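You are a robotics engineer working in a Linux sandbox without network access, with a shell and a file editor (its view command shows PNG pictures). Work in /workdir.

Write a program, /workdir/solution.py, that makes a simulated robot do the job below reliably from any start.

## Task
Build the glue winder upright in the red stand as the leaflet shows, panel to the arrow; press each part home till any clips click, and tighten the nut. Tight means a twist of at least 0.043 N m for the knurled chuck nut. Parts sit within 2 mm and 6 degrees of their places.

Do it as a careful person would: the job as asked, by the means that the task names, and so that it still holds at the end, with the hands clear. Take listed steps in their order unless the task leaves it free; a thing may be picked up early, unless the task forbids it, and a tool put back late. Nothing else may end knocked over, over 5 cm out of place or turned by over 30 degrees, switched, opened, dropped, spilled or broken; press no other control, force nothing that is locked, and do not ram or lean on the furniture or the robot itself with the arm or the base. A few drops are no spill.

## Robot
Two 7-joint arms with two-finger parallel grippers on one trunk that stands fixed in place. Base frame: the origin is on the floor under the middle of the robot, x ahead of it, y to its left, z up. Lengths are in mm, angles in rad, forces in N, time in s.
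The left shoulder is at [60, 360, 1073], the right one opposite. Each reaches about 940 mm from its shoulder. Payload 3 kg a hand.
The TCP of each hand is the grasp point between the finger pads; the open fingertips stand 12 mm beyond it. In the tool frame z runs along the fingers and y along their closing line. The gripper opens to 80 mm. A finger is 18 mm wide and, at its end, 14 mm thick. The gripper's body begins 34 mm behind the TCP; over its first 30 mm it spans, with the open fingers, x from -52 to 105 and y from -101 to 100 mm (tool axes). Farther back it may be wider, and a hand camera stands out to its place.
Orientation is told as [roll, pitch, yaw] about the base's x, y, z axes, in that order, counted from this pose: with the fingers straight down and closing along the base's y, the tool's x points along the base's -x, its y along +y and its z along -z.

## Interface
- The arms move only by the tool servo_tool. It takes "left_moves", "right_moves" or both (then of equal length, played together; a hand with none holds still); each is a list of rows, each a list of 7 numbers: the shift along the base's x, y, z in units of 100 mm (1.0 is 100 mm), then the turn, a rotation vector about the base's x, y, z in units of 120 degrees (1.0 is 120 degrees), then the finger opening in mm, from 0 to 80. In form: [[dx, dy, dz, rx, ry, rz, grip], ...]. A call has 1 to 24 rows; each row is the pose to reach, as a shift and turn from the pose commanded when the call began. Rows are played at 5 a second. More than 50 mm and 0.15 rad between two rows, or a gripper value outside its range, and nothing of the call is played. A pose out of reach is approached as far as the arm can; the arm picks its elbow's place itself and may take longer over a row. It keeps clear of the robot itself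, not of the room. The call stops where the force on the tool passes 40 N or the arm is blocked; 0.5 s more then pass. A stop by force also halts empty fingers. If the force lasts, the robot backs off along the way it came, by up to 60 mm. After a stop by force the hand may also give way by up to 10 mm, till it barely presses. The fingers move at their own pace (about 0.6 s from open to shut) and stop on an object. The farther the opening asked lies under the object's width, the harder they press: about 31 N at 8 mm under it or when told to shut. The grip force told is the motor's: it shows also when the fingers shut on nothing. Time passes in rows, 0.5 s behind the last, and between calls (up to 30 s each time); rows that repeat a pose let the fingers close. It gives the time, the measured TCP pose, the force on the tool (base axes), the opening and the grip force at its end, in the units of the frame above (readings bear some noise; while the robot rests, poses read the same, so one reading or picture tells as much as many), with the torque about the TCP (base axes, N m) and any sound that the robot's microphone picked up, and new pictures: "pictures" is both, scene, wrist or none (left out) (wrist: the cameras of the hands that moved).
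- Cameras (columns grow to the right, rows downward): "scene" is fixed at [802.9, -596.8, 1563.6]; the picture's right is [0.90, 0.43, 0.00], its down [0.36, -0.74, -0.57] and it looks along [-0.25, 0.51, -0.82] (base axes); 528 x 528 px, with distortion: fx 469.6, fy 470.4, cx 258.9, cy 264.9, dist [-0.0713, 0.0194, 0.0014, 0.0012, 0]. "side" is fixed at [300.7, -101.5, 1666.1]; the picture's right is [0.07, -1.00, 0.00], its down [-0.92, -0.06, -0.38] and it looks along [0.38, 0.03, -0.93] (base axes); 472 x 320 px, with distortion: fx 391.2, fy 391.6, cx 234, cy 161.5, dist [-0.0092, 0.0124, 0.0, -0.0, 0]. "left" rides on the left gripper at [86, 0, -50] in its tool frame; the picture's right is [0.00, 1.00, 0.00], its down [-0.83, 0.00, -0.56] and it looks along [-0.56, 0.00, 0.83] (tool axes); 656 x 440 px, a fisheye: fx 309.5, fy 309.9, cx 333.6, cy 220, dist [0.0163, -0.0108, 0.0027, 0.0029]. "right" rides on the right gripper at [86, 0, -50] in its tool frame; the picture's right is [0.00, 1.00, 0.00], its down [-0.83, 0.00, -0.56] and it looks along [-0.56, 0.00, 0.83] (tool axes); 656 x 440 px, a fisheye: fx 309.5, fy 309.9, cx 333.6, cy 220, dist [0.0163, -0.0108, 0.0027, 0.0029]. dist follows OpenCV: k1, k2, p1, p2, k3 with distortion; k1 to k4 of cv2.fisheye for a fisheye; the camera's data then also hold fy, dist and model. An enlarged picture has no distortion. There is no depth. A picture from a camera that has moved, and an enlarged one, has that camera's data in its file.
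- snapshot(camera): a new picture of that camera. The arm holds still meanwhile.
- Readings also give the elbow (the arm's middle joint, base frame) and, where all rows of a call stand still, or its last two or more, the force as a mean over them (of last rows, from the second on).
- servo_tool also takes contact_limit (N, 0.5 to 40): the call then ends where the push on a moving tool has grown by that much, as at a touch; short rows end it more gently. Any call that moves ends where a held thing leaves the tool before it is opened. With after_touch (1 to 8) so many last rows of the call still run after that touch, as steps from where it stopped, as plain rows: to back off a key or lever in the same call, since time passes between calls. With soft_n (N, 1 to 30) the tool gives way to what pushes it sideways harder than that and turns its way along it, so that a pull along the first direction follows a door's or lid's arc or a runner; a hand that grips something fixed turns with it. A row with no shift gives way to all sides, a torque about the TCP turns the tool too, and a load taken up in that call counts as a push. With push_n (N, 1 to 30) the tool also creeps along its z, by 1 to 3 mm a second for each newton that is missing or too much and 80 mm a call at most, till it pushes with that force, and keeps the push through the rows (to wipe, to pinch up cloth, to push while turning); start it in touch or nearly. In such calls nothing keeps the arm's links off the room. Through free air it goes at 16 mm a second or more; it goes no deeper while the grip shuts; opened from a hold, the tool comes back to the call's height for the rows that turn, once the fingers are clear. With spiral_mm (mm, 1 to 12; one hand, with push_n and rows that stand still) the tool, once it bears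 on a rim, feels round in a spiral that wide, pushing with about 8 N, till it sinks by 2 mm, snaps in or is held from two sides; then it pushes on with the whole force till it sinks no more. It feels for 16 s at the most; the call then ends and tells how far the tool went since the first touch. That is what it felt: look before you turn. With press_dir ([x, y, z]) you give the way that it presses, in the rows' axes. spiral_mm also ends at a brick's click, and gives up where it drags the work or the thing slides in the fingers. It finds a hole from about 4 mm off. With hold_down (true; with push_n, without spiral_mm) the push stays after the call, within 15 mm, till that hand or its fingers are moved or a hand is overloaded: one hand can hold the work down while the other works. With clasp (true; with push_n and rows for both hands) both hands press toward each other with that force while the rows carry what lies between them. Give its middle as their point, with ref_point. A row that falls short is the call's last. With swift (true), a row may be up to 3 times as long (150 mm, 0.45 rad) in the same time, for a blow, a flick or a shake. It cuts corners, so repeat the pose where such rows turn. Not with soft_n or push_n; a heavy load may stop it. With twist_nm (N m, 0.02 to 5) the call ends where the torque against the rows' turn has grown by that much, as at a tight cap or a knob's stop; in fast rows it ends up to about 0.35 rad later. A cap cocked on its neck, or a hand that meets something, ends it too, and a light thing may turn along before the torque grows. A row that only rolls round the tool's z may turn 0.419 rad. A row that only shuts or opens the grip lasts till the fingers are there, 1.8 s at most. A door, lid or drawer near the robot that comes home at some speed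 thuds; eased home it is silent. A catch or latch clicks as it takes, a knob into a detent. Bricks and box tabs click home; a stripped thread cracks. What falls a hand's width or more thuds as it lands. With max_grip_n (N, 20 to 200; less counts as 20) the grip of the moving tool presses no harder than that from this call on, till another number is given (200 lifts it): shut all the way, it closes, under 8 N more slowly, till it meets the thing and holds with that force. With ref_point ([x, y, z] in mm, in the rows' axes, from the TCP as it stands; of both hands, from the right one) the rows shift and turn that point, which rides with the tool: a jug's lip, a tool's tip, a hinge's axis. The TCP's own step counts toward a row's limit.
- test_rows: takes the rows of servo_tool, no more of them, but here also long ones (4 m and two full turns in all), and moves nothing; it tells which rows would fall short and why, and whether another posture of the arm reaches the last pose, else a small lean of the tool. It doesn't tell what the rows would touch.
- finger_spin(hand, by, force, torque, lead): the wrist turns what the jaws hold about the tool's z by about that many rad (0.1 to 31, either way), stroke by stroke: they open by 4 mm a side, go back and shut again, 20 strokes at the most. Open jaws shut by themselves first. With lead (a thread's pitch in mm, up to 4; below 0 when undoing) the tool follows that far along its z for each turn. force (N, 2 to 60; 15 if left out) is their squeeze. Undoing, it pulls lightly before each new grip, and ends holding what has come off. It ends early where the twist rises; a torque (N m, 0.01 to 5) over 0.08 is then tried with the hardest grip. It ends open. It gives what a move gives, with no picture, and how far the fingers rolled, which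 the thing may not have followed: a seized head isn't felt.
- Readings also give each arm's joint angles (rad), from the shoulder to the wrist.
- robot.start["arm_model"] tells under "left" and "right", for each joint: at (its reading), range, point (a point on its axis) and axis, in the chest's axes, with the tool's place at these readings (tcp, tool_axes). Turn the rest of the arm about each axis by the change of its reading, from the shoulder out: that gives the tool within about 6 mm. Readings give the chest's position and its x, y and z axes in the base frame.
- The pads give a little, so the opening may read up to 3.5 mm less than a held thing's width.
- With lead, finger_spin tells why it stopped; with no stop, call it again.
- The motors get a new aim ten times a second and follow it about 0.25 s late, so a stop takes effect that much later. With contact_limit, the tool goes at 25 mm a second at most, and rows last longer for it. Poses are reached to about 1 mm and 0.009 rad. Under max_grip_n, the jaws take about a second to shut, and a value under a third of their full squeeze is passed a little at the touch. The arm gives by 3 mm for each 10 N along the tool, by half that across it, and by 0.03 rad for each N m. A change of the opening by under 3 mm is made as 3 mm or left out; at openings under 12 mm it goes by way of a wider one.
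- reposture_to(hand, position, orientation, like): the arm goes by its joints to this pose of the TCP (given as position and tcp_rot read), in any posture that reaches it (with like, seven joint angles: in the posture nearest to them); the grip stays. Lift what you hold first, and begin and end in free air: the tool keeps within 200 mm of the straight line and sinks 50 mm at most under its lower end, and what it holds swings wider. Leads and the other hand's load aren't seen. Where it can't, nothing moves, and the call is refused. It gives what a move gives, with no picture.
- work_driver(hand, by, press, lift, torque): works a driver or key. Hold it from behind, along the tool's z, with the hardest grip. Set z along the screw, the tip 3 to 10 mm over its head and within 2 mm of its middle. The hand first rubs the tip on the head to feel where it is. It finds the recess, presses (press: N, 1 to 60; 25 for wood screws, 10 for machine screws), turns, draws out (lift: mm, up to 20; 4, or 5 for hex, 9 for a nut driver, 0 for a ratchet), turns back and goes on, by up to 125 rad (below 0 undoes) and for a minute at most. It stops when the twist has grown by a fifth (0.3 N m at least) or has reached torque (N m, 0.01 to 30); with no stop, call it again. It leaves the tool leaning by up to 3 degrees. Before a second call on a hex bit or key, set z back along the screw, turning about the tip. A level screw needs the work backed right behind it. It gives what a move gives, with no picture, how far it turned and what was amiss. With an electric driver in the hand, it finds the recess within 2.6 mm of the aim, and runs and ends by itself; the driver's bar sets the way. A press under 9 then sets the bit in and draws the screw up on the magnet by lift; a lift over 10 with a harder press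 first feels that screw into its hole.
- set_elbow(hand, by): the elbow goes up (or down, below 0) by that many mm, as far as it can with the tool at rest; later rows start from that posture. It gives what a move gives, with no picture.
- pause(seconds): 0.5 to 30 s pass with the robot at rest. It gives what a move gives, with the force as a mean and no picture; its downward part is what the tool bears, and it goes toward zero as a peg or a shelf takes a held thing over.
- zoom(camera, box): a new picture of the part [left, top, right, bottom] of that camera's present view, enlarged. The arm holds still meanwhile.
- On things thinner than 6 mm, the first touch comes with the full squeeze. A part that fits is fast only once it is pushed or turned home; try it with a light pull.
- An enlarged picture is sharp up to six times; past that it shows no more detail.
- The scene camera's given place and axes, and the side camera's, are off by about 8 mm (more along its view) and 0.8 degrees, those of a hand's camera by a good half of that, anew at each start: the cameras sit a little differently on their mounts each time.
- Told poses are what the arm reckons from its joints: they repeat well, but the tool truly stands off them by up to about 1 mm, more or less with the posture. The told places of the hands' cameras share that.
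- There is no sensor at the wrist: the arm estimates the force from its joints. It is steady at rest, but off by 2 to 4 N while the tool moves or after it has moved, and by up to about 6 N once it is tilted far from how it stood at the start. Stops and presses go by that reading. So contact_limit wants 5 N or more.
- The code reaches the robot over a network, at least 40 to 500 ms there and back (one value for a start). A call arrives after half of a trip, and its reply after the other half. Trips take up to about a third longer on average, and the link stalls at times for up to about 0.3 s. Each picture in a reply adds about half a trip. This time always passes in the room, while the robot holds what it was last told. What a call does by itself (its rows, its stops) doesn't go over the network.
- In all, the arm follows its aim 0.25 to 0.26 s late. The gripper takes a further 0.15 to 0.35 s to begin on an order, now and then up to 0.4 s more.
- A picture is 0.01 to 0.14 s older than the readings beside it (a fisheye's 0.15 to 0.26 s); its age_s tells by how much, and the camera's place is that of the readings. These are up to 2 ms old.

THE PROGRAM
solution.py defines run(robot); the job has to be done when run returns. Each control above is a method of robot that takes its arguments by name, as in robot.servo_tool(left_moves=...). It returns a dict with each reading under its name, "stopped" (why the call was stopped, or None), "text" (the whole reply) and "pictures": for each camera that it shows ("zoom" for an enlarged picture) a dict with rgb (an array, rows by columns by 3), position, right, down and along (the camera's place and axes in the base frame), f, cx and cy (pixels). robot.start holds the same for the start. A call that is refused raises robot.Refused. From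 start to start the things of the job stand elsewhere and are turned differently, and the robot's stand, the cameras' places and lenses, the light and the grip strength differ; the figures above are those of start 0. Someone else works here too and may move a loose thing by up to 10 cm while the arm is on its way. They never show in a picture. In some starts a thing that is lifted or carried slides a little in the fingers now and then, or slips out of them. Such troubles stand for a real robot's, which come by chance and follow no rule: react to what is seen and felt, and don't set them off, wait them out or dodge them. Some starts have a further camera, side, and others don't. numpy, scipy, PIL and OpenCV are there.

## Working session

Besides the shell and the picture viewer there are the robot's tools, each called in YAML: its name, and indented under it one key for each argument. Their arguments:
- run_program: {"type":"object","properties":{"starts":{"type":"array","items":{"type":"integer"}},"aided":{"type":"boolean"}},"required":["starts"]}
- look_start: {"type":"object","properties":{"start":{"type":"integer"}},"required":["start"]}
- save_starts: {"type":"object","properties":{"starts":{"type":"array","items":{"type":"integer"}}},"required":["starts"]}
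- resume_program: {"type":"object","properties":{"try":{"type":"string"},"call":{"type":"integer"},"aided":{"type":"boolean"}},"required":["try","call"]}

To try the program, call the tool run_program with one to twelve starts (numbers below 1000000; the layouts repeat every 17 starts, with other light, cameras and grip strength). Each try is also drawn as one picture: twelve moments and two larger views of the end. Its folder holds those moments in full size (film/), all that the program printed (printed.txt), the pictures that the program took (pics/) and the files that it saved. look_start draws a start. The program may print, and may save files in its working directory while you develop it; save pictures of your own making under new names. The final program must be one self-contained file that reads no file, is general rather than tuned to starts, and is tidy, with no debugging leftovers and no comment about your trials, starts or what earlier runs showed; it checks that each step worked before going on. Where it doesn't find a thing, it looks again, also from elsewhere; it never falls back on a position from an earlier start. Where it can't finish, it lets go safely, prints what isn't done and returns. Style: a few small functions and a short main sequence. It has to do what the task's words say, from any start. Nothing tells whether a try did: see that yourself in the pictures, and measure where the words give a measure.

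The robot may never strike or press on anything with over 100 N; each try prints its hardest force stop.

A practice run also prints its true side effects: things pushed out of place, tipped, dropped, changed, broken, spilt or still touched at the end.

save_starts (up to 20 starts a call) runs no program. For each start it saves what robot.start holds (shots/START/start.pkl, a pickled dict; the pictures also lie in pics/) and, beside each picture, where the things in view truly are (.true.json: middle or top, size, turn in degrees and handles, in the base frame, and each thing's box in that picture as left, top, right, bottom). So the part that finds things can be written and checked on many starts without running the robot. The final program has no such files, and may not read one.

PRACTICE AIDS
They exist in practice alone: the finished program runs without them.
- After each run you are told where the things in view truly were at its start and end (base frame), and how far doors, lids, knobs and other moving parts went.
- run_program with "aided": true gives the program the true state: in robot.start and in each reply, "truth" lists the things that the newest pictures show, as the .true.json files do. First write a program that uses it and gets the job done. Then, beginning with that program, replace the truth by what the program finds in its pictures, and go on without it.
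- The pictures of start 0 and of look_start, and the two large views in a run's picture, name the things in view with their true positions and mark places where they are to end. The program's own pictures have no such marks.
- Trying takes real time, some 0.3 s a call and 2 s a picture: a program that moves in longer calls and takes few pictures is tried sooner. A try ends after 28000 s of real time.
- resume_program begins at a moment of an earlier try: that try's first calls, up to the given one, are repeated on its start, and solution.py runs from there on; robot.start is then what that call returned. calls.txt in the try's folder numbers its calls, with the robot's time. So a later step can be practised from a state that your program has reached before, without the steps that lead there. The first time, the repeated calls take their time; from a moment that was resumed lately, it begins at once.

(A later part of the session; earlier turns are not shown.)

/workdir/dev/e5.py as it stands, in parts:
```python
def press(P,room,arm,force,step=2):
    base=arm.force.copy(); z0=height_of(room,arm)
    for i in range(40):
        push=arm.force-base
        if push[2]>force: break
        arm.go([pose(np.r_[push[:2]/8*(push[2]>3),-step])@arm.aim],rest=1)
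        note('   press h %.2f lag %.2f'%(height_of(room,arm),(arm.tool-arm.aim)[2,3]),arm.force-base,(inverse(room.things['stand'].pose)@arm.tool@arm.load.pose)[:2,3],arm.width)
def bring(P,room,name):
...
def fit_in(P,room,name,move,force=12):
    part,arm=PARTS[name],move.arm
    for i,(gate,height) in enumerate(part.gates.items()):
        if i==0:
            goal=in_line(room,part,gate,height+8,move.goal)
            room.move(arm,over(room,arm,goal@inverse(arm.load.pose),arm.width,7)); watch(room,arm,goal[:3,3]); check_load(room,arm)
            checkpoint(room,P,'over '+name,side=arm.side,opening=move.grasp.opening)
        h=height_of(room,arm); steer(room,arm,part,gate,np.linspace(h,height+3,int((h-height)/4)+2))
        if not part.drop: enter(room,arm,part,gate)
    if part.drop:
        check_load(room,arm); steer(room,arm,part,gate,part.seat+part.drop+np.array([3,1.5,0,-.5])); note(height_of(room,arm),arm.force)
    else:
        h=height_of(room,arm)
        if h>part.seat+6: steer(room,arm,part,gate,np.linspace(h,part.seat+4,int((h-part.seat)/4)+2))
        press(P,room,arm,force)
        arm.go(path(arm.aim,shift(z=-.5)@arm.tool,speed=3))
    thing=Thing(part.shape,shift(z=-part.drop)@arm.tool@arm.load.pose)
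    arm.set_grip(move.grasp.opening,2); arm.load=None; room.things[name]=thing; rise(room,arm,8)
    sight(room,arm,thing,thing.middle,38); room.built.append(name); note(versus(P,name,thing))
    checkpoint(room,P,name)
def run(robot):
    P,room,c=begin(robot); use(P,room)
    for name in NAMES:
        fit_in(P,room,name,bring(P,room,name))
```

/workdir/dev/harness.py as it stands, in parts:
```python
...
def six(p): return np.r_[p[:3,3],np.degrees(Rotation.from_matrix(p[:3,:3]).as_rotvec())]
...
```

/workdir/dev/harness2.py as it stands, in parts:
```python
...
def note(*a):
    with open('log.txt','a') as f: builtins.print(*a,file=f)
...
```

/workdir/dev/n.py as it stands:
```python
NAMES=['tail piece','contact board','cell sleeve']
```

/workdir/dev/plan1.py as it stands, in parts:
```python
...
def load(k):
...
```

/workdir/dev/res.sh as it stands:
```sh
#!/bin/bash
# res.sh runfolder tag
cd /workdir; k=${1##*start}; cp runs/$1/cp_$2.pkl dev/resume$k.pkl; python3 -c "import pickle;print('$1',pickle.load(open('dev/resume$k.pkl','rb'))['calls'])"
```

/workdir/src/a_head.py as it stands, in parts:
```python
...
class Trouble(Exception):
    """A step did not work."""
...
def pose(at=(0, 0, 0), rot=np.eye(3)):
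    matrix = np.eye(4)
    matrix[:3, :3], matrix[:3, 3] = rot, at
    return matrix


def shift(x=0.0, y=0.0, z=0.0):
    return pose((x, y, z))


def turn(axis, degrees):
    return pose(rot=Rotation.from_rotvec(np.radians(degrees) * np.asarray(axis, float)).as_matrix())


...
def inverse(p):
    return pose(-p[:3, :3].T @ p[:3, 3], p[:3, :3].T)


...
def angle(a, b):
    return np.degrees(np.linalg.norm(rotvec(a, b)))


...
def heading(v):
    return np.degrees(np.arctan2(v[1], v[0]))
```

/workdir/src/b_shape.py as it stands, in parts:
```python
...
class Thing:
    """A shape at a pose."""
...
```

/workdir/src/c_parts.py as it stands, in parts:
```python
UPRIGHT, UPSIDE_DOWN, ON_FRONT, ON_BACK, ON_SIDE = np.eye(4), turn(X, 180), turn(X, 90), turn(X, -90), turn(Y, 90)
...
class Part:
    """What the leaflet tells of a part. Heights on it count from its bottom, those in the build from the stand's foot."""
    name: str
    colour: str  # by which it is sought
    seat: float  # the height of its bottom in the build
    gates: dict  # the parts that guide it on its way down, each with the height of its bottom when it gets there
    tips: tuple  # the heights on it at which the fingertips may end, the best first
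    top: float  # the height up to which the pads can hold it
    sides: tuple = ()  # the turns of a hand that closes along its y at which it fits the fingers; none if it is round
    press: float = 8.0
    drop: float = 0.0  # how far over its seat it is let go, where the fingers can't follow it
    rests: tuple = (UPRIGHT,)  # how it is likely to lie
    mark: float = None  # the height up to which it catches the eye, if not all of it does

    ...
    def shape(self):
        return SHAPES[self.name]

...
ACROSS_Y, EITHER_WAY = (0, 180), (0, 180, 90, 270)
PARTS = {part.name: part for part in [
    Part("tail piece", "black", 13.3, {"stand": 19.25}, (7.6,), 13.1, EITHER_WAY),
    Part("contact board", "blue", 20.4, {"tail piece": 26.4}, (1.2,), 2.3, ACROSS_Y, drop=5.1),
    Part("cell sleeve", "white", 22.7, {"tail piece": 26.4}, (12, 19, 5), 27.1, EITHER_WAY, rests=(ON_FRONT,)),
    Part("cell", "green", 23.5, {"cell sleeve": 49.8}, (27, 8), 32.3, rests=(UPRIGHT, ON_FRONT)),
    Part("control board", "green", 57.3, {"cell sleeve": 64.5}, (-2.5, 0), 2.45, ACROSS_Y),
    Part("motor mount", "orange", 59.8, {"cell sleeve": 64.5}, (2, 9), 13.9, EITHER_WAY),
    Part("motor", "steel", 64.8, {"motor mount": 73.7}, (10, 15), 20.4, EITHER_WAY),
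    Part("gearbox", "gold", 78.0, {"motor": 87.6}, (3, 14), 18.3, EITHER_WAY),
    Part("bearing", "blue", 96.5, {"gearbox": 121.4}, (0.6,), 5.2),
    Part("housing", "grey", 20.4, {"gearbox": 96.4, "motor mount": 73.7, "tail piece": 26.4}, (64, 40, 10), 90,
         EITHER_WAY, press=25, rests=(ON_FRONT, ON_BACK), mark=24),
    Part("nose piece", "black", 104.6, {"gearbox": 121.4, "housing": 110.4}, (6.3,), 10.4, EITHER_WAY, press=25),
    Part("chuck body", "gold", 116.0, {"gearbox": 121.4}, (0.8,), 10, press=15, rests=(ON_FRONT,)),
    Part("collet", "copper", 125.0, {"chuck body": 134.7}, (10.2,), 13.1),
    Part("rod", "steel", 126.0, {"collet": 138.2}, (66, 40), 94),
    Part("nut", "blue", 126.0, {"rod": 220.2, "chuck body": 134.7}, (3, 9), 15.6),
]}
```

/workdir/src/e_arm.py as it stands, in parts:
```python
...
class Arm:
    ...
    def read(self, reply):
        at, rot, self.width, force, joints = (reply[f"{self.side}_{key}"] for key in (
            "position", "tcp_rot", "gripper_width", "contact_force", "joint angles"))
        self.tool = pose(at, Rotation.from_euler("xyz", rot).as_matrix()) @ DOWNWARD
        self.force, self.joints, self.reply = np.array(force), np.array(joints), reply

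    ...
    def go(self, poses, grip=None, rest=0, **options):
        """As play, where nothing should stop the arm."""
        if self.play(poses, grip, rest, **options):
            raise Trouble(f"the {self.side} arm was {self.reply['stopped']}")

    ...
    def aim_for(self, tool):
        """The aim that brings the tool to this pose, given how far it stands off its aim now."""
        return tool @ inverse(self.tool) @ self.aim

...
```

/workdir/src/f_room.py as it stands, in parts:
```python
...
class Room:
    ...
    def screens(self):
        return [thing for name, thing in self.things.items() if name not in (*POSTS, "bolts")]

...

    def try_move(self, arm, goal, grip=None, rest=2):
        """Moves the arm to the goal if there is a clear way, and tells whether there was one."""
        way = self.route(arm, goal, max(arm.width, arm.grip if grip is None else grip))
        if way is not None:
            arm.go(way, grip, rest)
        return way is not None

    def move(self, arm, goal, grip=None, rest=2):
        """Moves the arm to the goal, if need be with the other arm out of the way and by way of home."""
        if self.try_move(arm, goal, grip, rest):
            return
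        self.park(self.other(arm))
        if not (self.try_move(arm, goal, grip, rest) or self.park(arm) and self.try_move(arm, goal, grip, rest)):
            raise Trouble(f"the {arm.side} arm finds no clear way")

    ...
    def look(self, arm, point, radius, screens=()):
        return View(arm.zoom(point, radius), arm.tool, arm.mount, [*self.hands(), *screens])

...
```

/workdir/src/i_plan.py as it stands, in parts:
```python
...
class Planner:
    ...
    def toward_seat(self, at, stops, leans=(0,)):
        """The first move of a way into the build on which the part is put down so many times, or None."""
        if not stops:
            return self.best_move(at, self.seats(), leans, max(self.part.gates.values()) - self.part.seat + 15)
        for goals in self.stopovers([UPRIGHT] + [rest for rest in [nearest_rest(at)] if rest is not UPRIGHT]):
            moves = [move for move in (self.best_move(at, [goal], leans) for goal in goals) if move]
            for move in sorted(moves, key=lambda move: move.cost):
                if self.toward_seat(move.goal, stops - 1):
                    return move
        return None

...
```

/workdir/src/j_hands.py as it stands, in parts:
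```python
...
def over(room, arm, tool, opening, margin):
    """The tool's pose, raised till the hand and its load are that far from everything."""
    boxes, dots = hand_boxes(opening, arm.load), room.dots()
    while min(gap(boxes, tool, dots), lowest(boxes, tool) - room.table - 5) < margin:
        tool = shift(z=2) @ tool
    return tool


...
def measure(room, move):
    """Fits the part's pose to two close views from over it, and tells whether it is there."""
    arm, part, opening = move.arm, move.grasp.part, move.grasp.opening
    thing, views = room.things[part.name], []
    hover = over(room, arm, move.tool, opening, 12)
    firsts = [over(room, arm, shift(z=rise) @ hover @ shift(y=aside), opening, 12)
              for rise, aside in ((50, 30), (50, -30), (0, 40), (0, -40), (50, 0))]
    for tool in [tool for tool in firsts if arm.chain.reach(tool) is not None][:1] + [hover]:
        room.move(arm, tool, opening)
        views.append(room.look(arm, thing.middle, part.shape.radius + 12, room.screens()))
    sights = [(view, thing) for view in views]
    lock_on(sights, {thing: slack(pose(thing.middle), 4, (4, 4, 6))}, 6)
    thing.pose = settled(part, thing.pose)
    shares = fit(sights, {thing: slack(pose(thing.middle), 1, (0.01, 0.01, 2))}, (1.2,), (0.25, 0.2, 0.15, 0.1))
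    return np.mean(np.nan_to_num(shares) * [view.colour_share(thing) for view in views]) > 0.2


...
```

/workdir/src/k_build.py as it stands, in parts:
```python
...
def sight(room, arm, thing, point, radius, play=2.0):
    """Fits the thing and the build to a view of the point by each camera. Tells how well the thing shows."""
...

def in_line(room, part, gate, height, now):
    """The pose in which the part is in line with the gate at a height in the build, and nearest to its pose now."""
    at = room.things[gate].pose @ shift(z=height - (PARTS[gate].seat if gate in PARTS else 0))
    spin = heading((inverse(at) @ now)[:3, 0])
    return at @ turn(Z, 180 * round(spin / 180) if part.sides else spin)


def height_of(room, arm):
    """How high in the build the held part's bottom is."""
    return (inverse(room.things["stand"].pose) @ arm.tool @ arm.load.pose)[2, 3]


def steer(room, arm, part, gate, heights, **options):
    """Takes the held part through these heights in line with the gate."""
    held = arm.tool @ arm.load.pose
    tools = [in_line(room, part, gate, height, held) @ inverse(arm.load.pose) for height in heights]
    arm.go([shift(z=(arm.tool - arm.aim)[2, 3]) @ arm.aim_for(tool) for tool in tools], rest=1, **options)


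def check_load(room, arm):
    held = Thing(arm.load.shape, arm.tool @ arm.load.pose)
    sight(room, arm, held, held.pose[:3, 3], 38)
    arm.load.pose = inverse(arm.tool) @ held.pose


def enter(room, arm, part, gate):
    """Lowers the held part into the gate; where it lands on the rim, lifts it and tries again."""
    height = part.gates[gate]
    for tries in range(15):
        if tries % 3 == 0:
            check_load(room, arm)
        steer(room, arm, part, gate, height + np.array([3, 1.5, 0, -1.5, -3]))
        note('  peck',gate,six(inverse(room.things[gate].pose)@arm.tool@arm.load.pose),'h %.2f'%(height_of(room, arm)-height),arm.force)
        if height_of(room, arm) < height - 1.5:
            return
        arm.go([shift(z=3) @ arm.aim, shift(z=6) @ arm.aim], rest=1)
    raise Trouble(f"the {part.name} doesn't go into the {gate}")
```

resume_program:
  try: "013_start0"
  call: 95

```text
start 0: the program ran to its end; ended at 224 s after 64 calls; force stops 0; side effects: gr tail is still touched; picture: runs/021_start0/film.png
truly, at the start (base frame, mm): tail piece middle [647.0, 50.0, 752.0], turned -79.0 degrees; blue contact board middle [506.0, -57.0, 754.0], turned -43.0 degrees; round cell middle [392.0, -25.0, 748.0], turned -52.0 degrees; green control board middle [541.0, 85.0, 754.0], turned -43.0 degrees; drive motor middle [582.0, -88.0, 751.0], turned -93.0 degrees; gearbox middle [595.0, -139.0, 761.0], turned -68.0 degrees; ball bearing middle [666.0, -225.0, 755.0], turned -45.0 degrees; winding rod middle [804.0, -88.0, 792.0], turned -45.0 degrees; cell sleeve middle [511.0, -163.0, 750.0], turned -99.0 degrees; motor mount middle [666.0, 112.0, 751.0], turned 6.0 degrees; tool housing middle [763.0, -18.0, 756.0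], turned -158.0 degrees; nose piece middle [716.0, -274.0, 756.0], turned -45.0 degrees; chuck body middle [786.0, -365.0, 746.0], turned 10.0 degrees; knurled chuck nut middle [628.0, -275.0, 748.0], turned -78.0 degrees; grey parts board middle [547.0, 39.0, 746.0], turned -43.0 degrees; leaflet middle [843.0, 135.0, 873.0], turned -41.0 degrees
truly, at the end (base frame, mm): tail piece middle [665.0, -64.0, 772.0], turned -45.0 degrees; blue contact board middle [506.0, -57.0, 754.0], turned -43.0 degrees; round cell middle [392.0, -25.0, 748.0], turned -52.0 degrees; green control board middle [541.0, 85.0, 754.0], turned -43.0 degrees; drive motor middle [582.0, -88.0, 751.0], turned -93.0 degrees; gearbox middle [595.0, -139.0, 761.0], turned -68.0 degrees; ball bearing middle [666.0, -225.0, 755.0], turned -45.0 degrees; collet middle [803.0, -217.0, 751.0], turned 103.0 degrees; winding rod middle [804.0, -88.0, 792.0], turned -45.0 degrees; cell sleeve middle [511.0, -163.0, 750.0], turned -99.0 degrees; motor mount middle [666.0, 112.0, 751.0], turned 6.0 degrees; tool housing middle [763.0, -18.0, 756.0], turned -158.0 degrees; nose piece middle [716.0, -274.0, 756.0], turned -45.0 degrees; chuck body middle [786.0, -365.0, 746.0], turned 10.0 degrees; knurled chuck nut middle [628.0, -275.0, 748.0], turned -78.0 degrees; grey parts board middle [760.0, -180.0, 754.0], turned -45.0 degrees
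```

```bash
cd /workdir; cat runs/021_start0/log.txt
```

```text
same 3,6,3,0 sd [0.09 0.07 0.18 0.05 0.06 0.04 0.05 0.06 0.1 ] 
 [[-0.24 -0.07 -0.09 -0.2  -0.32 -0.33 -0.3  -0.18]
 [-0.21 -0.28 -0.3  -0.25 -0.28 -0.34 -0.39 -0.43]
 [ 0.29 -0.32  0.15  0.16  0.15 -0.09  0.18  0.02]]
lat 3,6,3,0 sd [0.15 0.16 0.2  0.11 0.09 0.07 0.06 0.14 0.06] 
 [[-0.23 -0.59 -0.09 -0.32 -0.28 -0.51 -0.33 -0.26]
 [-0.46 -0.49 -0.68 -0.26 -0.75 -0.77 -0.48 -0.46]
 [ 0.08 -0.19 -0.02 -0.18  0.1   0.22  0.14 -0.41]]
lat 3,6,4.5,3,1.5,0 sd [0.17 0.21 0.18 0.03 0.05 0.05 0.05 0.1  0.06] 
 [[-0.28 -0.21 -0.53 -0.27 -0.77 -0.37 -0.36 -0.42]
 [-0.86 -0.87 -0.66 -0.29 -0.56 -0.61 -0.34 -0.38]
 [ 0.17 -0.04  0.1  -0.01  0.28 -0.21  0.17 -0.28]]
lat 3,0 sd [0.23 0.2  0.21 0.14 0.08 0.07 0.14 0.08 0.09] 
 [[ 0.03 -0.31 -0.38 -0.33 -0.04 -0.33 -0.61 -0.7 ]
 [-0.73 -0.64 -0.47 -0.62 -1.07 -0.93 -0.46 -0.86]
 [-0.1  -0.1   0.19 -0.24  0.35  0.15 -0.05 -0.3 ]]
```

```bash
cd /workdir; python3 - <<'EOF'
s=open('src/j_hands.py').read()
old=s[s.index("    thing, views = room.things"):s.index("    sights = [(view")]
new='''    thing = room.things[part.name]
    hover = over(room, arm, move.tool, opening, 12)
    swings = [pose(thing.middle) @ turn(Z, degrees) @ pose(-thing.middle) @ hover for degrees in (50, -50, 30, -30)]
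    firsts = sorted(swings[:2], key=lambda tool: angle(tool, arm.tool)) + swings[2:] + [shift(z=50) @ hover]
    if not any(room.try_move(arm, over(room, arm, tool, opening, 12), opening) for tool in firsts):
        room.move(arm, shift(z=30) @ hover, opening)
    views = [room.look(arm, thing.middle, part.shape.radius + 12, room.screens())]
    room.move(arm, hover, opening)
    views.append(room.look(arm, thing.middle, part.shape.radius + 12, room.screens()))
'''
s=s.replace(old,new); open('src/j_hands.py','w').write(s)
s=open('src/f_room.py').read()
s=s.replace("grip=None, rest=2)","grip=None, rest=7)"); open('src/f_room.py','w').write(s)
s=open('src/c_parts.py').read()
s=s.replace('"black", 13.3, {"stand": 19.25}, (7.6,)','"black", 14.1, {"stand": 19.25}, (8.6,)')
s=s.replace('"blue", 20.4, {"tail piece": 26.4}, (1.2,), 2.3, ACROSS_Y, drop=5.1','"blue", 21.2, {"tail piece": 27.2}, (0.4,), 2.3, ACROSS_Y, drop=6')
s=s.replace('22.7, {"tail piece": 26.4}','23.5, {"tail piece": 27.2}')
open('src/c_parts.py','w').write(s)
EOF
dev/res.sh 012_start0 survey; dev/mk.sh dev/harness2.py dev/n.py dev/e5.py
```

```text
012_start0 67
```

resume_program:
  try: "012_start0"
  call: 67

```text
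start 0: the program ran to its end; ended at 301 s after 101 calls; force stops 0; side effects: none; picture: runs/022_start0/film.png
truly, at the start (base frame, mm): tail piece middle [647.0, 50.0, 752.0], turned -79.0 degrees; blue contact board middle [506.0, -57.0, 754.0], turned -43.0 degrees; round cell middle [392.0, -25.0, 748.0], turned -52.0 degrees; green control board middle [541.0, 85.0, 754.0], turned -43.0 degrees; drive motor middle [582.0, -88.0, 751.0], turned -93.0 degrees; gearbox middle [595.0, -139.0, 761.0], turned -68.0 degrees; ball bearing middle [666.0, -225.0, 755.0], turned -45.0 degrees; winding rod middle [804.0, -88.0, 792.0], turned -45.0 degrees; cell sleeve middle [511.0, -163.0, 750.0], turned -99.0 degrees; motor mount middle [666.0, 112.0, 751.0], turned 6.0 degrees; tool housing middle [763.0, -18.0, 756.0], turned -158.0 degrees; nose piece middle [716.0, -274.0, 756.0], turned -45.0 degrees; chuck body middle [786.0, -365.0, 746.0], turned 10.0 degrees; knurled chuck nut middle [628.0, -275.0, 748.0], turned -78.0 degrees; grey parts board middle [547.0, 39.0, 746.0], turned -43.0 degrees; leaflet middle [843.0, 135.0, 873.0], turned -41.0 degrees
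truly, at the end (base frame, mm): tail piece middle [665.0, -63.0, 761.0], turned -45.0 degrees; blue contact board middle [665.0, -64.0, 763.0], turned -45.0 degrees; round cell middle [392.0, -25.0, 748.0], turned -52.0 degrees; green control board middle [541.0, 85.0, 754.0], turned -43.0 degrees; drive motor middle [582.0, -88.0, 751.0], turned -93.0 degrees; gearbox middle [595.0, -139.0, 761.0], turned -68.0 degrees; ball bearing middle [666.0, -225.0, 755.0], turned -45.0 degrees; collet middle [803.0, -217.0, 751.0], turned 103.0 degrees; winding rod middle [804.0, -88.0, 792.0], turned -45.0 degrees; cell sleeve middle [666.0, -63.0, 786.0], turned -45.0 degrees; motor mount middle [666.0, 112.0, 751.0], turned 6.0 degrees; tool housing middle [763.0, -18.0, 756.0], turned -158.0 degrees; nose piece middle [716.0, -274.0, 756.0], turned -45.0 degrees; chuck body middle [786.0, -365.0, 746.0], turned 10.0 degrees; knurled chuck nut middle [628.0, -275.0, 748.0], turned -78.0 degrees; grey parts board middle [760.0, -180.0, 754.0], turned -45.0 degrees
```

```bash
cd /workdir; cat runs/022_start0/log.txt
```

```text
tail piece left 180 0 True []
 measure tail piece True moved [-0.18  0.27  1.27] 0.2 [647.72  51.06 745.26   0.    -0.   100.84] low 0.55 
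width 21.3 of 22.400000000000002
 sight 81 moved [-0.06  0.08  0.57  0.75 -0.5  -0.06] build [0.26 0.32 0.58] in stand [ -0.1   -0.41  27.84   0.88   1.39 179.71] last [0. 0. 0. 0. 0. 0.] [0.63 0.37]
checkpoint over tail piece call 81 t None cpu 2 MB 241
 sight 84 moved [ 0.03  0.01 -0.01  0.02 -0.07 -0.05] build [ 0.4   0.28 -0.02] in stand [  -0.19    0.26   22.65   -0.54    0.19 -179.81] last [0. 0. 0. 0. 0. 0.] [0.62 0.41]
  peck stand [   0.49    0.26   16.06    0.27   -0.17 -179.82] h -3.19 [-0.1  0.7 -2.4]
   press h 14.85 lag 0.60 [-0.4 -0.2  0.8] [0.27 0.05] 21.3
   press h 14.16 lag 1.90 [-1.2  0.8  3.1] [0.55 0.23] 21.3
   press h 14.05 lag 3.80 [-2.3  1.4  6.2] [0.58 0.16] 21.3
   press h 14.05 lag 5.80 [-2.   2.8  9.6] [0.58 0.16] 21.3
   press h 14.05 lag 7.80 [-1.7  1.8 12.4] [0.55 0.09] 21.3
 sight 95 moved [ 0.11 -0.08  0.14 -0.07 -0.2  -0.01] build [ 0.13 -0.1   0.12] in stand [   0.24    0.25   14.17   -0.22   -0.06 -179.94] last [0. 0. 0. 0. 0. 0.] [0.6  0.58]

checkpoint tail piece call 95 t None cpu 4 MB 282
contact board left 180 0 True []
 measure contact board True moved [0.34 0.16 1.2 ] 1.3 [506.   -56.34 752.6   -0.     0.   137.22] low 7.90 
width 17.9 of 19.150000000000002
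 sight 111 moved [0.12 0.1  0.81 5.83 0.12 0.39] build [ 0.02 -0.11 -0.06] in stand [  -0.19    1.4    36.7    -0.34   -8.98 -179.31] last [  0.21   0.27  14.2    0.17  -0.05 179.99] [0.67 0.51]
checkpoint over contact board call 111 t None cpu 5 MB 282
 sight 114 moved [-0.04  0.05 -0.05  0.44  0.13 -0.57] build [-0.01  0.25 -0.  ] in stand [  0.64  -0.28  30.5   -0.15   0.6  179.47] last [  0.22   0.23  14.17   0.28  -0.01 179.95] [0.66 0.63]
28.907733121576413 [-2.3  1.5  0.8]
 sight 119 moved [ 0.45  0.93 -1.61 -0.6   0.13  0.07] build [-0.17 -0.23 -0.  ] in stand [  -0.03   -0.12   21.31   -0.27    0.52 -179.94] last [   0.17    0.19   14.18   -0.24    0.26 -179.9 ] [0.64 0.61]

checkpoint contact board call 119 t None cpu 7 MB 282
cell sleeve right 90 60 False []
 measure cell sleeve True moved [-0.16  0.03  0.88] 0.2 [ 531.9  -166.06  749.29   65.02  -75.54  -75.54] low 0.21 
width 24.7 of 25.000000000000004
cell sleeve right 0 0 True []
 measure cell sleeve True moved [ 0.64  0.93 -0.17] 0.5 [474.53  29.48 744.23  -0.     0.    29.79] low -0.48 
width 19.0 of 18.75
 sight 155 moved [ 0.04  0.2   0.03  0.2   0.43 -0.14] build [-0.56 -0.43 -0.46] in stand [ 0.29  0.73 35.89  0.58  0.21  0.21] last [  -0.04   -0.12   21.3    -0.38    0.55 -179.97] [0.47 0.66]
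checkpoint over cell sleeve call 155 t None cpu 12 MB 282
 sight 158 moved [ 0.01 -0.03  0.02 -0.04  0.01 -0.03] build [0.13 0.03 0.35] in stand [-0.21  0.46 30.36  0.09  0.38 -0.29] last [  -0.04   -0.16   21.31   -0.38    0.59 -179.96] [0.47 0.61]
  peck tail piece [  -0.32   -0.09   10.52   -0.18    0.27 -179.75] h -2.54 [-1.4 -0.4 -0.7]
   press h 24.36 lag 2.12 [-0.4  0.2  3.4] [0.57 0.54] 19.0
   press h 24.16 lag 3.92 [0.7 0.3 7.8] [0.5 0.8] 19.0
   press h 24.06 lag 5.82 [-0.5 -0.7 11.5] [0.31 0.9 ] 19.0
   press h 23.96 lag 7.72 [-3.  -0.4 15.8] [0.4 0.9] 19.0
 sight 168 moved [-0.45  0.1   0.4   0.54  0.31 -0.34] build [-0.17  0.57 -0.05] in stand [ 0.45  0.75 24.91  0.4   0.29 -0.11] last [  -0.04   -0.16   21.31   -0.38    0.59 -179.96] [0.46 0.64]

checkpoint cell sleeve call 168 t None cpu 14 MB 296
```

```bash
cd /workdir; cat > dev/v.py <<'EOF'
import sys,cv2,numpy as np,glob
r=sys.argv[1]; ims=[cv2.imread(glob.glob(f'/workdir/runs/{r}/d{int(n):03d}_*.jpg')[0]) for n in sys.argv[2:]]
im=np.vstack(ims); 
if len(ims)>2: im=cv2.resize(im,None,fx=.75,fy=.75,interpolation=cv2.INTER_AREA)
cv2.imwrite('/tmp/a.jpg',im)
EOF
python3 dev/v.py 022_start0 114 168
```

```text
(no output)
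```

View /tmp/a.jpg

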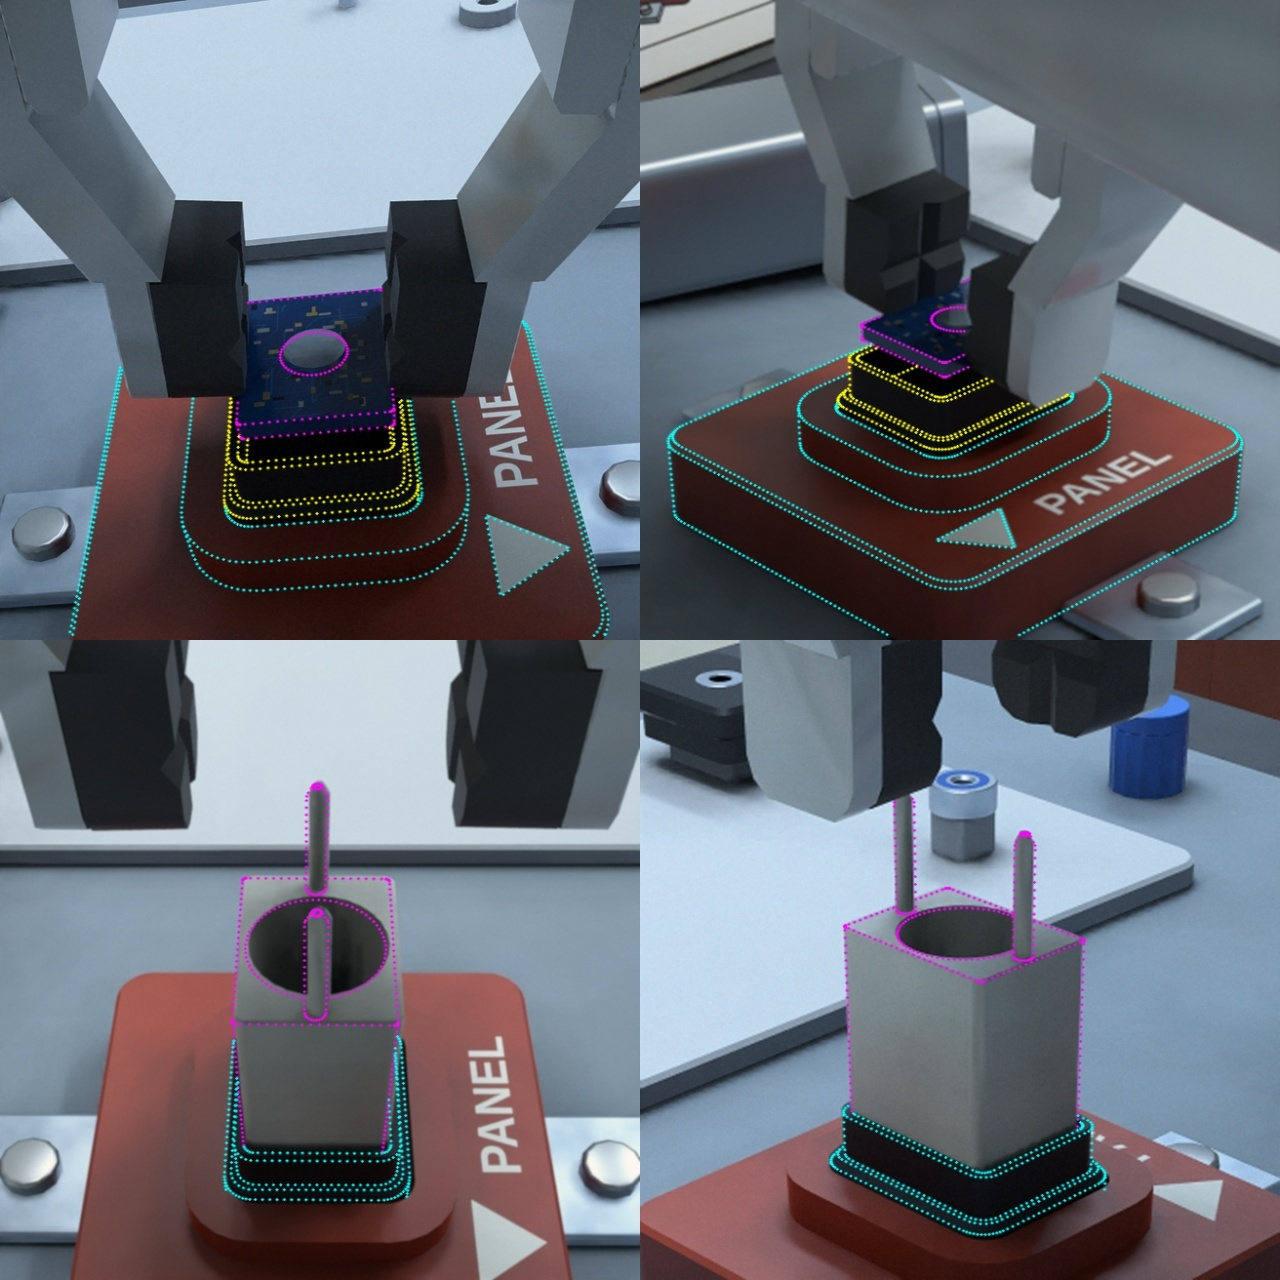

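```bash
cd /workdir; python3 - <<'EOF'
s=open('src/c_parts.py').read()
s=s[:s.index('PARTS = {')]+'''PARTS = {part.name: part for part in [
    Part("tail piece", "black", 14.1, {"stand": 19.25}, (8.6,), 13.1, EITHER_WAY),
    Part("contact board", "blue", 21.3, {"tail piece": 13.1}, (0.4,), 2.3, ACROSS_Y, drop=6),
    Part("cell sleeve", "white", 24.8, {"tail piece": 13.1}, (12, 19, 5), 27.1, EITHER_WAY, rests=(ON_FRONT,)),
    Part("cell", "green", 24.8, {"cell sleeve": 27.1}, (28.5, 8), 32.3, rests=(UPRIGHT, ON_FRONT)),
    Part("control board", "green", 58.7, {"cell sleeve": 41.8}, (-2.5, 0), 2.45, ACROSS_Y),
    Part("motor mount", "orange", 61.2, {"cell sleeve": 41.8}, (2, 9), 13.9, EITHER_WAY),
    Part("motor", "steel", 66.2, {"motor mount": 13.9}, (10.5, 15), 20.4, EITHER_WAY),
    Part("gearbox", "gold", 79.4, {"motor": 22.85}, (3, 14), 18.3, EITHER_WAY),
    Part("bearing", "blue", 97.9, {"gearbox": 43.4}, (0.8,), 5.2),
    Part("housing", "grey", 21.2, {"gearbox": 18.35, "motor mount": 13.9, "tail piece": 13.1}, (64, 40, 10), 90,
         EITHER_WAY, press=25, rests=(ON_FRONT, ON_BACK), mark=24),
    Part("nose piece", "black", 105.4, {"gearbox": 43.4, "housing": 90}, (6.6,), 10.4, EITHER_WAY, press=25),
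    Part("chuck body", "gold", 117.0, {"gearbox": 43.4}, (0.8,), 10, press=15, rests=(ON_FRONT,)),
    Part("collet", "copper", 126.0, {"chuck body": 18.7}, (10.2,), 13.1),
    Part("rod", "steel", 127.0, {"collet": 13.15}, (66, 40), 94),
    Part("nut", "blue", 127.0, {"rod": 94.2, "chuck body": 18.7}, (3, 9), 15.6),
]}
'''
s=s.replace("each with the height of its bottom when it gets there","each with the height on it where that begins")
open('src/c_parts.py','w').write(s)
s=open('src/i_plan.py').read()
s=s.replace("max(self.part.gates.values()) - self.part.seat + 15)","self.build[:, 2].max() - self.room.table - self.part.seat + 15)")
open('src/i_plan.py','w').write(s)
s=open('src/k_build.py').read()
s=s[:s.index('def in_line(')]+'''def in_line(room, part, gate, height, now):
    """The pose in which the part is in line with the gate and that far over it, and is turned the least from now."""
    at = room.things[gate].pose @ shift(z=part.gates[gate] + height)
    spin = heading((inverse(at) @ now)[:3, 0])
    return at @ turn(Z, 180 * round(spin / 180) if part.sides else spin)


def height_over(room, arm, name):
    """How high the held part's bottom is over that of a built one."""
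    return (inverse(room.things[name].pose) @ arm.tool @ arm.load.pose)[2, 3]


def steer(room, arm, part, gate, heights, **options):
    """Takes the held part through these heights over the gate, in line with it."""
    held = arm.tool @ arm.load.pose
    tools = [in_line(room, part, gate, height, held) @ inverse(arm.load.pose) for height in heights]
    arm.go([shift(z=(arm.tool - arm.aim)[2, 3]) @ arm.aim_for(tool) for tool in tools], rest=1, **options)


def check_load(room, arm):
    held = Thing(arm.load.shape, arm.tool @ arm.load.pose)
    sight(room, arm, held, held.pose[:3, 3], 38)
    arm.load.pose = inverse(arm.tool) @ held.pose


def enter(room, arm, part, gate):
    """Lowers the held part into the gate; where it lands on the rim, lifts it and tries again."""
    for tries in range(15):
        if tries % 3 == 0:
            check_load(room, arm)
        steer(room, arm, part, gate, (3, 1.5, 0, -1.5, -3))
        note('  peck',gate,six(inverse(room.things[gate].pose)@arm.tool@arm.load.pose),'h %.2f'%(height_over(room, arm, gate)-part.gates[gate]),arm.force)
        if height_over(room, arm, gate) < part.gates[gate] - 1.5:
            return
        arm.go([shift(z=3) @ arm.aim, shift(z=6) @ arm.aim], rest=1)
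    raise Trouble(f"the {part.name} doesn't go into the {gate}")
'''
open('src/k_build.py','w').write(s)
s=open('dev/e5.py').read()
s=s.replace("height_of(room,arm)","height_over(room,arm,'stand')")
s=s.replace("goal=in_line(room,part,gate,height+8,move.goal)","goal=in_line(room,part,gate,8,move.goal)")
s=s.replace("h=height_over(room,arm,'stand'); steer(room,arm,part,gate,np.linspace(h,height+3,int((h-height)/4)+2))","h=height_over(room,arm,gate)-height; steer(room,arm,part,gate,np.linspace(h,3,int(h/4)+2))")
s=s.replace("part.seat+part.drop+np.array([3,1.5,0,-.5])","(3,1.5,0,-.5)")
s=s.replace("steer(room,arm,part,gate,np.linspace(h,part.seat+4,int((h-part.seat)/4)+2))","steer(room,arm,part,gate,height_over(room,arm,gate)-height-h+np.linspace(h,part.seat+4,int((h-part.seat)/4)+2))")
s=s.replace("fit_in(P,room,name,bring(P,room,name))","fit_in(P,room,name,bring(P,room,name),max(12,PARTS[name].press))")
open('dev/e5.py','w').write(s)
EOF
echo "NAMES=list(PARTS)[3:9]" > dev/n.py; dev/res.sh 022_start0 cell_sleeve; dev/mk.sh dev/harness2.py dev/n.py dev/e5.py
```

```text
022_start0 168
```

resume_program:
  try: "022_start0"
  call: 168

```text
start 0: the simulator could not run this start; take another
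```

```bash
cd /workdir; cat runs/023_start0/log.txt | cut -c1-250
```

```text
cell right 90 90 False []
 measure cell True moved [-0.54 -0.45  0.62] 178.4 [405.19 -14.52 747.26 -46.81 -96.28  96.28] low -0.66 
width 14.8 of 16.45
cell right 270 60 True []
 measure cell True moved [ 0.65  0.31 -0.84] 0.9 [481.79  30.74 752.24 -52.73 -90.36  90.36] low -0.68 
width 14.8 of 16.45
 sight 200 moved [ 0.26 -0.38 -0.29 -0.49 -0.42 -1.01] build [-0.15  0.17  0.25] in stand [ 1.4   0.03 79.53  0.25 -1.01 59.27] last [ 0.42  0.63 24.89  0.23  0.25 -0.11] [0.71 0.55]
checkpoint over cell call 200 t None cpu 5 MB 248
 sight 203 moved [-0.05  0.19 -0.08  0.33  0.2  -1.95] build [-0.15  0.11  0.05] in stand [ 0.31  0.62 54.76  0.23  0.52 57.27] last [ 0.38  0.64 24.87  0.41  0.28 -0.34] [0.68 0.6 ]
  peck cell sleeve [ 0.19  0.4  24.59 -0.02  0.04 57.56] h -2.51 [0.5 2.7 2. ]
   press h 26.76 lag -0.04 [-0.5 -0.4 -0.3] [0.17 0.12] 14.8
   press h 24.86 lag 0.06 [-0.8 -0.6 -0.3] [-0.04 -0.24] 14.8
   press h 24.47 lag 1.66 [-1.  -1.   2.6] [0.33 0.13] 14.8
   press h 24.38 lag 3.56 [-2.  -1.4  6.9] [0.29 0.13] 14.8
   press h 24.38 lag 5.56 [-3.2 -1.8 11.8] [0.36 0.21] 14.8
   press h 24.40 lag 7.56 [-4.2 -1.9 16.8] [0.36 0.32] 14.8
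 sight 216 moved [-0.12 -0.15 -0.14 -0.59 -0.32  0.67] build [ 0.48 -0.31  0.01] in stand [-0.11  0.02 24.43  0.23 -0.46 57.95] last [ 0.21  0.46 24.69  0.53  0.18 -0.13] [0.76 0.45]

checkpoint cell call 216 t None cpu 6 MB 269
control board left 180 0 True []
 measure control board True moved [0.26 0.06 1.1 ] 1.8 [541.71  85.42 752.46   0.    -0.   137.18] low 7.75 
width 18.2 of 19.400000000000002
 sight 231 moved [-0.05 -0.03  0.02 -0.33 -0.05  0.02] build [ 0.36  0.08 -0.07] in stand [  -0.19    0.2    76.97   -0.45    1.39 -179.91] last [-0.14  0.08 24.42  0.29 -0.53 57.95] [0.76 0.62]
checkpoint over control board call 231 t None cpu 9 MB 274
 sight 234 moved [ 0.11 -0.05  0.06 -0.06 -0.04  0.15] build [-0.31  0.01 -0.32] in stand [  0.23   0.27  70.25   0.24  -0.94 179.77] last [-0.1   0.1  24.45  0.36 -0.6  57.96] [0.75 0.55]
  peck cell sleeve [  1.5   -0.06  41.69   0.31  -0.13 179.99] h -0.11 [-2.   1.3  3.4]
  peck cell sleeve [  0.08  -0.34  39.19  -0.32   0.33 179.93] h -2.61 [ 0.4  0.5 -1.5]
   press h 62.05 lag 0.49 [ 0.1 -1.9 -0.8] [ 0.29 -0.45] 18.2
   press h 60.15 lag 0.59 [0.6 2.  1.1] [ 0.21 -0.37] 18.2
   press h 58.35 lag 0.79 [-0.6  0.   0.8] [ 0.07 -0.51] 18.2
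   press h 58.35 lag 2.79 [-1.5  0.4  3.6] [ 0.36 -0.51] 18.2
   press h 58.15 lag 4.59 [-1.5  0.9  6.9] [ 1.23 -0.51] 18.2
   press h 58.15 lag 6.59 [-2.4  1.7 11.7] [ 1.32 -0.72] 18.2
   press h 58.15 lag 8.59 [-2.7  2.7 13.8] [ 1.41 -0.65] 18.2
 sight 249 moved [ 0.46  0.11  0.32  0.28 -0.68  0.21] build [ 0.54 -0.3   0.23] in stand [  0.12  -0.58  58.24   0.22  -0.33 179.99] last [-0.06  0.06 24.46  0.41 -0.57 57.96] [0.78 0.62]

checkpoint control board call 249 t None cpu 11 MB 301
motor mount left 0 -15 True []
 measure motor mount True moved [0.68 0.01 1.1 ] 4.5 [665.52 111.25 743.55  -9.97  11.04   6.36] low 0.12 
again
 measure motor mount True moved [-0.66 -0.13  0.75] 0.6 [664.87 111.05 744.31 -10.54  10.98   6.56] low 0.81 
width 19.0 of 19.25
 sight 269 moved [ 0.7  -0.09  0.28 -1.4  -5.36 -0.44] build [ 0.11 -0.12 -0.21] in stand [ 1.21 -0.05 85.58 -0.87 -4.86 -0.6 ] last [  0.12  -0.52  58.21   0.24  -0.35 179.94] [0.28 0.23]
checkpoint over motor mount call 269 t None cpu 14 MB 301
 sight 272 moved [ 0.49 -0.58  0.31 -3.1  -4.16 -0.22] build [-0.19  0.11  0.32] in stand [ 1.03 -0.88 70.46 -2.87 -4.5  -0.35] last [  0.22  -0.6   58.16   0.14  -0.22 179.93] [0.65 0.57]
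  peck cell sleeve [ 0.11  0.21 39.14  0.3   0.14  0.19] h -2.66 [-2.   0.6 -2.6]
   press h 63.74 lag 2.05 [-0.1 -1.7  2.6] [ 0.88 -0.16] 19.0
   press h 63.54 lag 3.85 [-1.5  0.2  8.4] [1.45 0.12] 19.0
   press h 63.44 lag 5.75 [-1.  -1.   8.5] [1.18 0.28] 19.0
   press h 63.14 lag 7.45 [-0.4 -0.3 11.7] [ 1.15 -0.06] 19.0
   press h 62.34 lag 8.65 [-0.5  0.8 14.3] [1.07 0.02] 19.0
 sight 283 moved [-0.36  0.15 -0.38 -0.79 -0.2  -0.26] build [ 0.04  0.32 -0.45] in stand [ 0.53  0.07 62.91 -0.35  0.4   0.05] last [  0.36  -0.31  58.22   0.06  -0.25 179.94] [0.79 0.58]

checkpoint motor mount call 283 t None cpu 16 MB 301
motor right 270 0 True []
 measure motor True moved [-0.16 -0.03  0.51] 0.3 [582.32 -87.82 739.62   0.    -0.    87.19] low -0.09 
width 14.4 of 15.450000000000001
 sight 298 moved [-0.06 -0.06 -0.09  0.24  0.27 -0.88] build [-0.6  -0.22 -0.08] in stand [  0.65   0.54  84.73   0.48   0.23 179.08] last [ 0.59  0.1  63.03 -0.13  0.35 -0.06] [0.64 0.7 ]
checkpoint over motor call 298 t None cpu 19 MB 301
 sight 301 moved [-0.01  0.01  0.07 -0.17 -0.07  0.01] build [ 0.02 -0.01 -0.07] in stand [   0.94    0.39   79.97   -0.5     0.03 -179.88] last [ 0.59  0.14 63.04 -0.    0.3  -0.14] [0.67 0.65]
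  peck motor mount [  -0.42    0.54   11.12   -0.02    0.03 -179.74] h -2.78 [-1.7 -0.4  0. ]
   press h 69.46 lag 1.27 [0.4 0.6 3.3] [ 0.83 -0.37] 14.4
   press h 69.16 lag 2.97 [-0.3  0.4  6.8] [ 0.9  -0.16] 14.4
   press h 69.07 lag 4.87 [-0.7 -0.3 10.5] [0.69 0.48] 14.4
   press h 69.07 lag 6.87 [ 0.3 -0.3 12.3] [0.6  0.53] 14.4
 sight 312 moved [ 0.04  0.18 -1.38 -0.05  0.18  0.63] build [ 0.06 -0.05 -0.17] in stand [   0.34    0.21   68.26   -0.13    0.29 -179.88] last [ 0.29  0.26 63.1   0.12  0.16 -0.22] [0.64 0.65]

checkpoint motor call 312 t None cpu 21 MB 301
gearbox right 270 0 True []
 measure gearbox True moved [-0.38 -0.22  0.93] 0.1 [ 594.42 -138.64  739.22    0.     -0.    111.91] low -0.49 
width 18.2 of 18.400000000000002
 sight 328 moved [-0.04 -0.65 -0.18  0.34  0.13 -0.26] build [ 0.06  0.64 -0.17] in stand [   0.24    0.14   99.55    0.29    0.06 -179.96] last [   0.29    0.25   68.3    -0.07    0.23 -179.88] [0.68 0.62]
checkpoint over gearbox call 328 t None cpu 24 MB 301
 sight 331 moved [-0.04  0.06  0.01 -0.04  0.07  0.33] build [-0.12 -0.57  0.05] in stand [   0.1     0.32   94.51   -0.41    0.3  -179.68] last [   0.31    0.26   68.32   -0.11    0.08 -179.87] [0.66 0.64]
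  peck motor [ 0.17  0.15 20.59 -0.02  0.32  0.24] h -2.26 [-0.4  0.4  0.5]
   press h 83.41 lag 2.01 [ 0.5 -0.3  4.2] [0.52 0.8 ] 18.2
   press h 83.31 lag 3.91 [-0.2 -0.7  7.1] [0.74 1.73] 18.2
   press h 83.21 lag 5.81 [-0.5 -1.2  9. ] [0.62 1.6 ] 18.2
   press h 83.02 lag 7.61 [-0.5 -0.9 12.8] [1.19 1.9 ] 18.2
 sight 342 moved [ 0.48  2.18  0.89  0.33 -0.05 -0.28] build [-0.36 -0.18  0.62] in stand [  0.45   0.03  83.77   0.49  -0.22 179.46] last [   0.32    0.24   68.32   -0.1     0.08 -179.86] [0.47 0.65]

checkpoint gearbox call 342 t None cpu 27 MB 301
```

```bash
cd /workdir; ls runs/023_start0 | tr '\n' ' '; tail -3 runs/023_start0/calls.txt; cat runs/023_start0/printed.txt | tail; free -m; python3 dev/v.py 023_start0 283 342
```

```text
cp_cell.pkl cp_control_board.pkl cp_gearbox.pkl cp_motor.pkl cp_motor_mount.pkl cp_over_cell.pkl cp_over_control_board.pkl cp_over_gearbox.pkl cp_over_motor.pkl cp_over_motor_mount.pkl d173_m.jpg d173_m.pkl d188_m.jpg d188_m.pkl d200_s.jpg d200_s.pkl d203_s.jpg d203_s.pkl d216_s.jpg d216_s.pkl d221_m.jpg d221_m.pkl d231_s.jpg d231_s.pkl d234_s.jpg d234_s.pkl d249_s.jpg d249_s.pkl d254_m.jpg d254_m.pkl d258_m.jpg d258_m.pkl d269_s.jpg d269_s.pkl d272_s.jpg d272_s.pkl d283_s.jpg d283_s.pkl d288_m.jpg d288_m.pkl d298_s.jpg d298_s.pkl d301_s.jpg d301_s.pkl d312_s.jpg d312_s.pkl d317_m.jpg d317_m.pkl d328_s.jpg d328_s.pkl d331_s.jpg d331_s.pkl d342_s.jpg d342_s.pkl log.txt pics printed.txt solution.py                total        used        free      shared  buff/cache   available
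Mem:            3984         347        3605          13         254        3637
Swap:              0           0           0tail: cannot open 'runs/023_start0/calls.txt' for reading: No such file or directory
```

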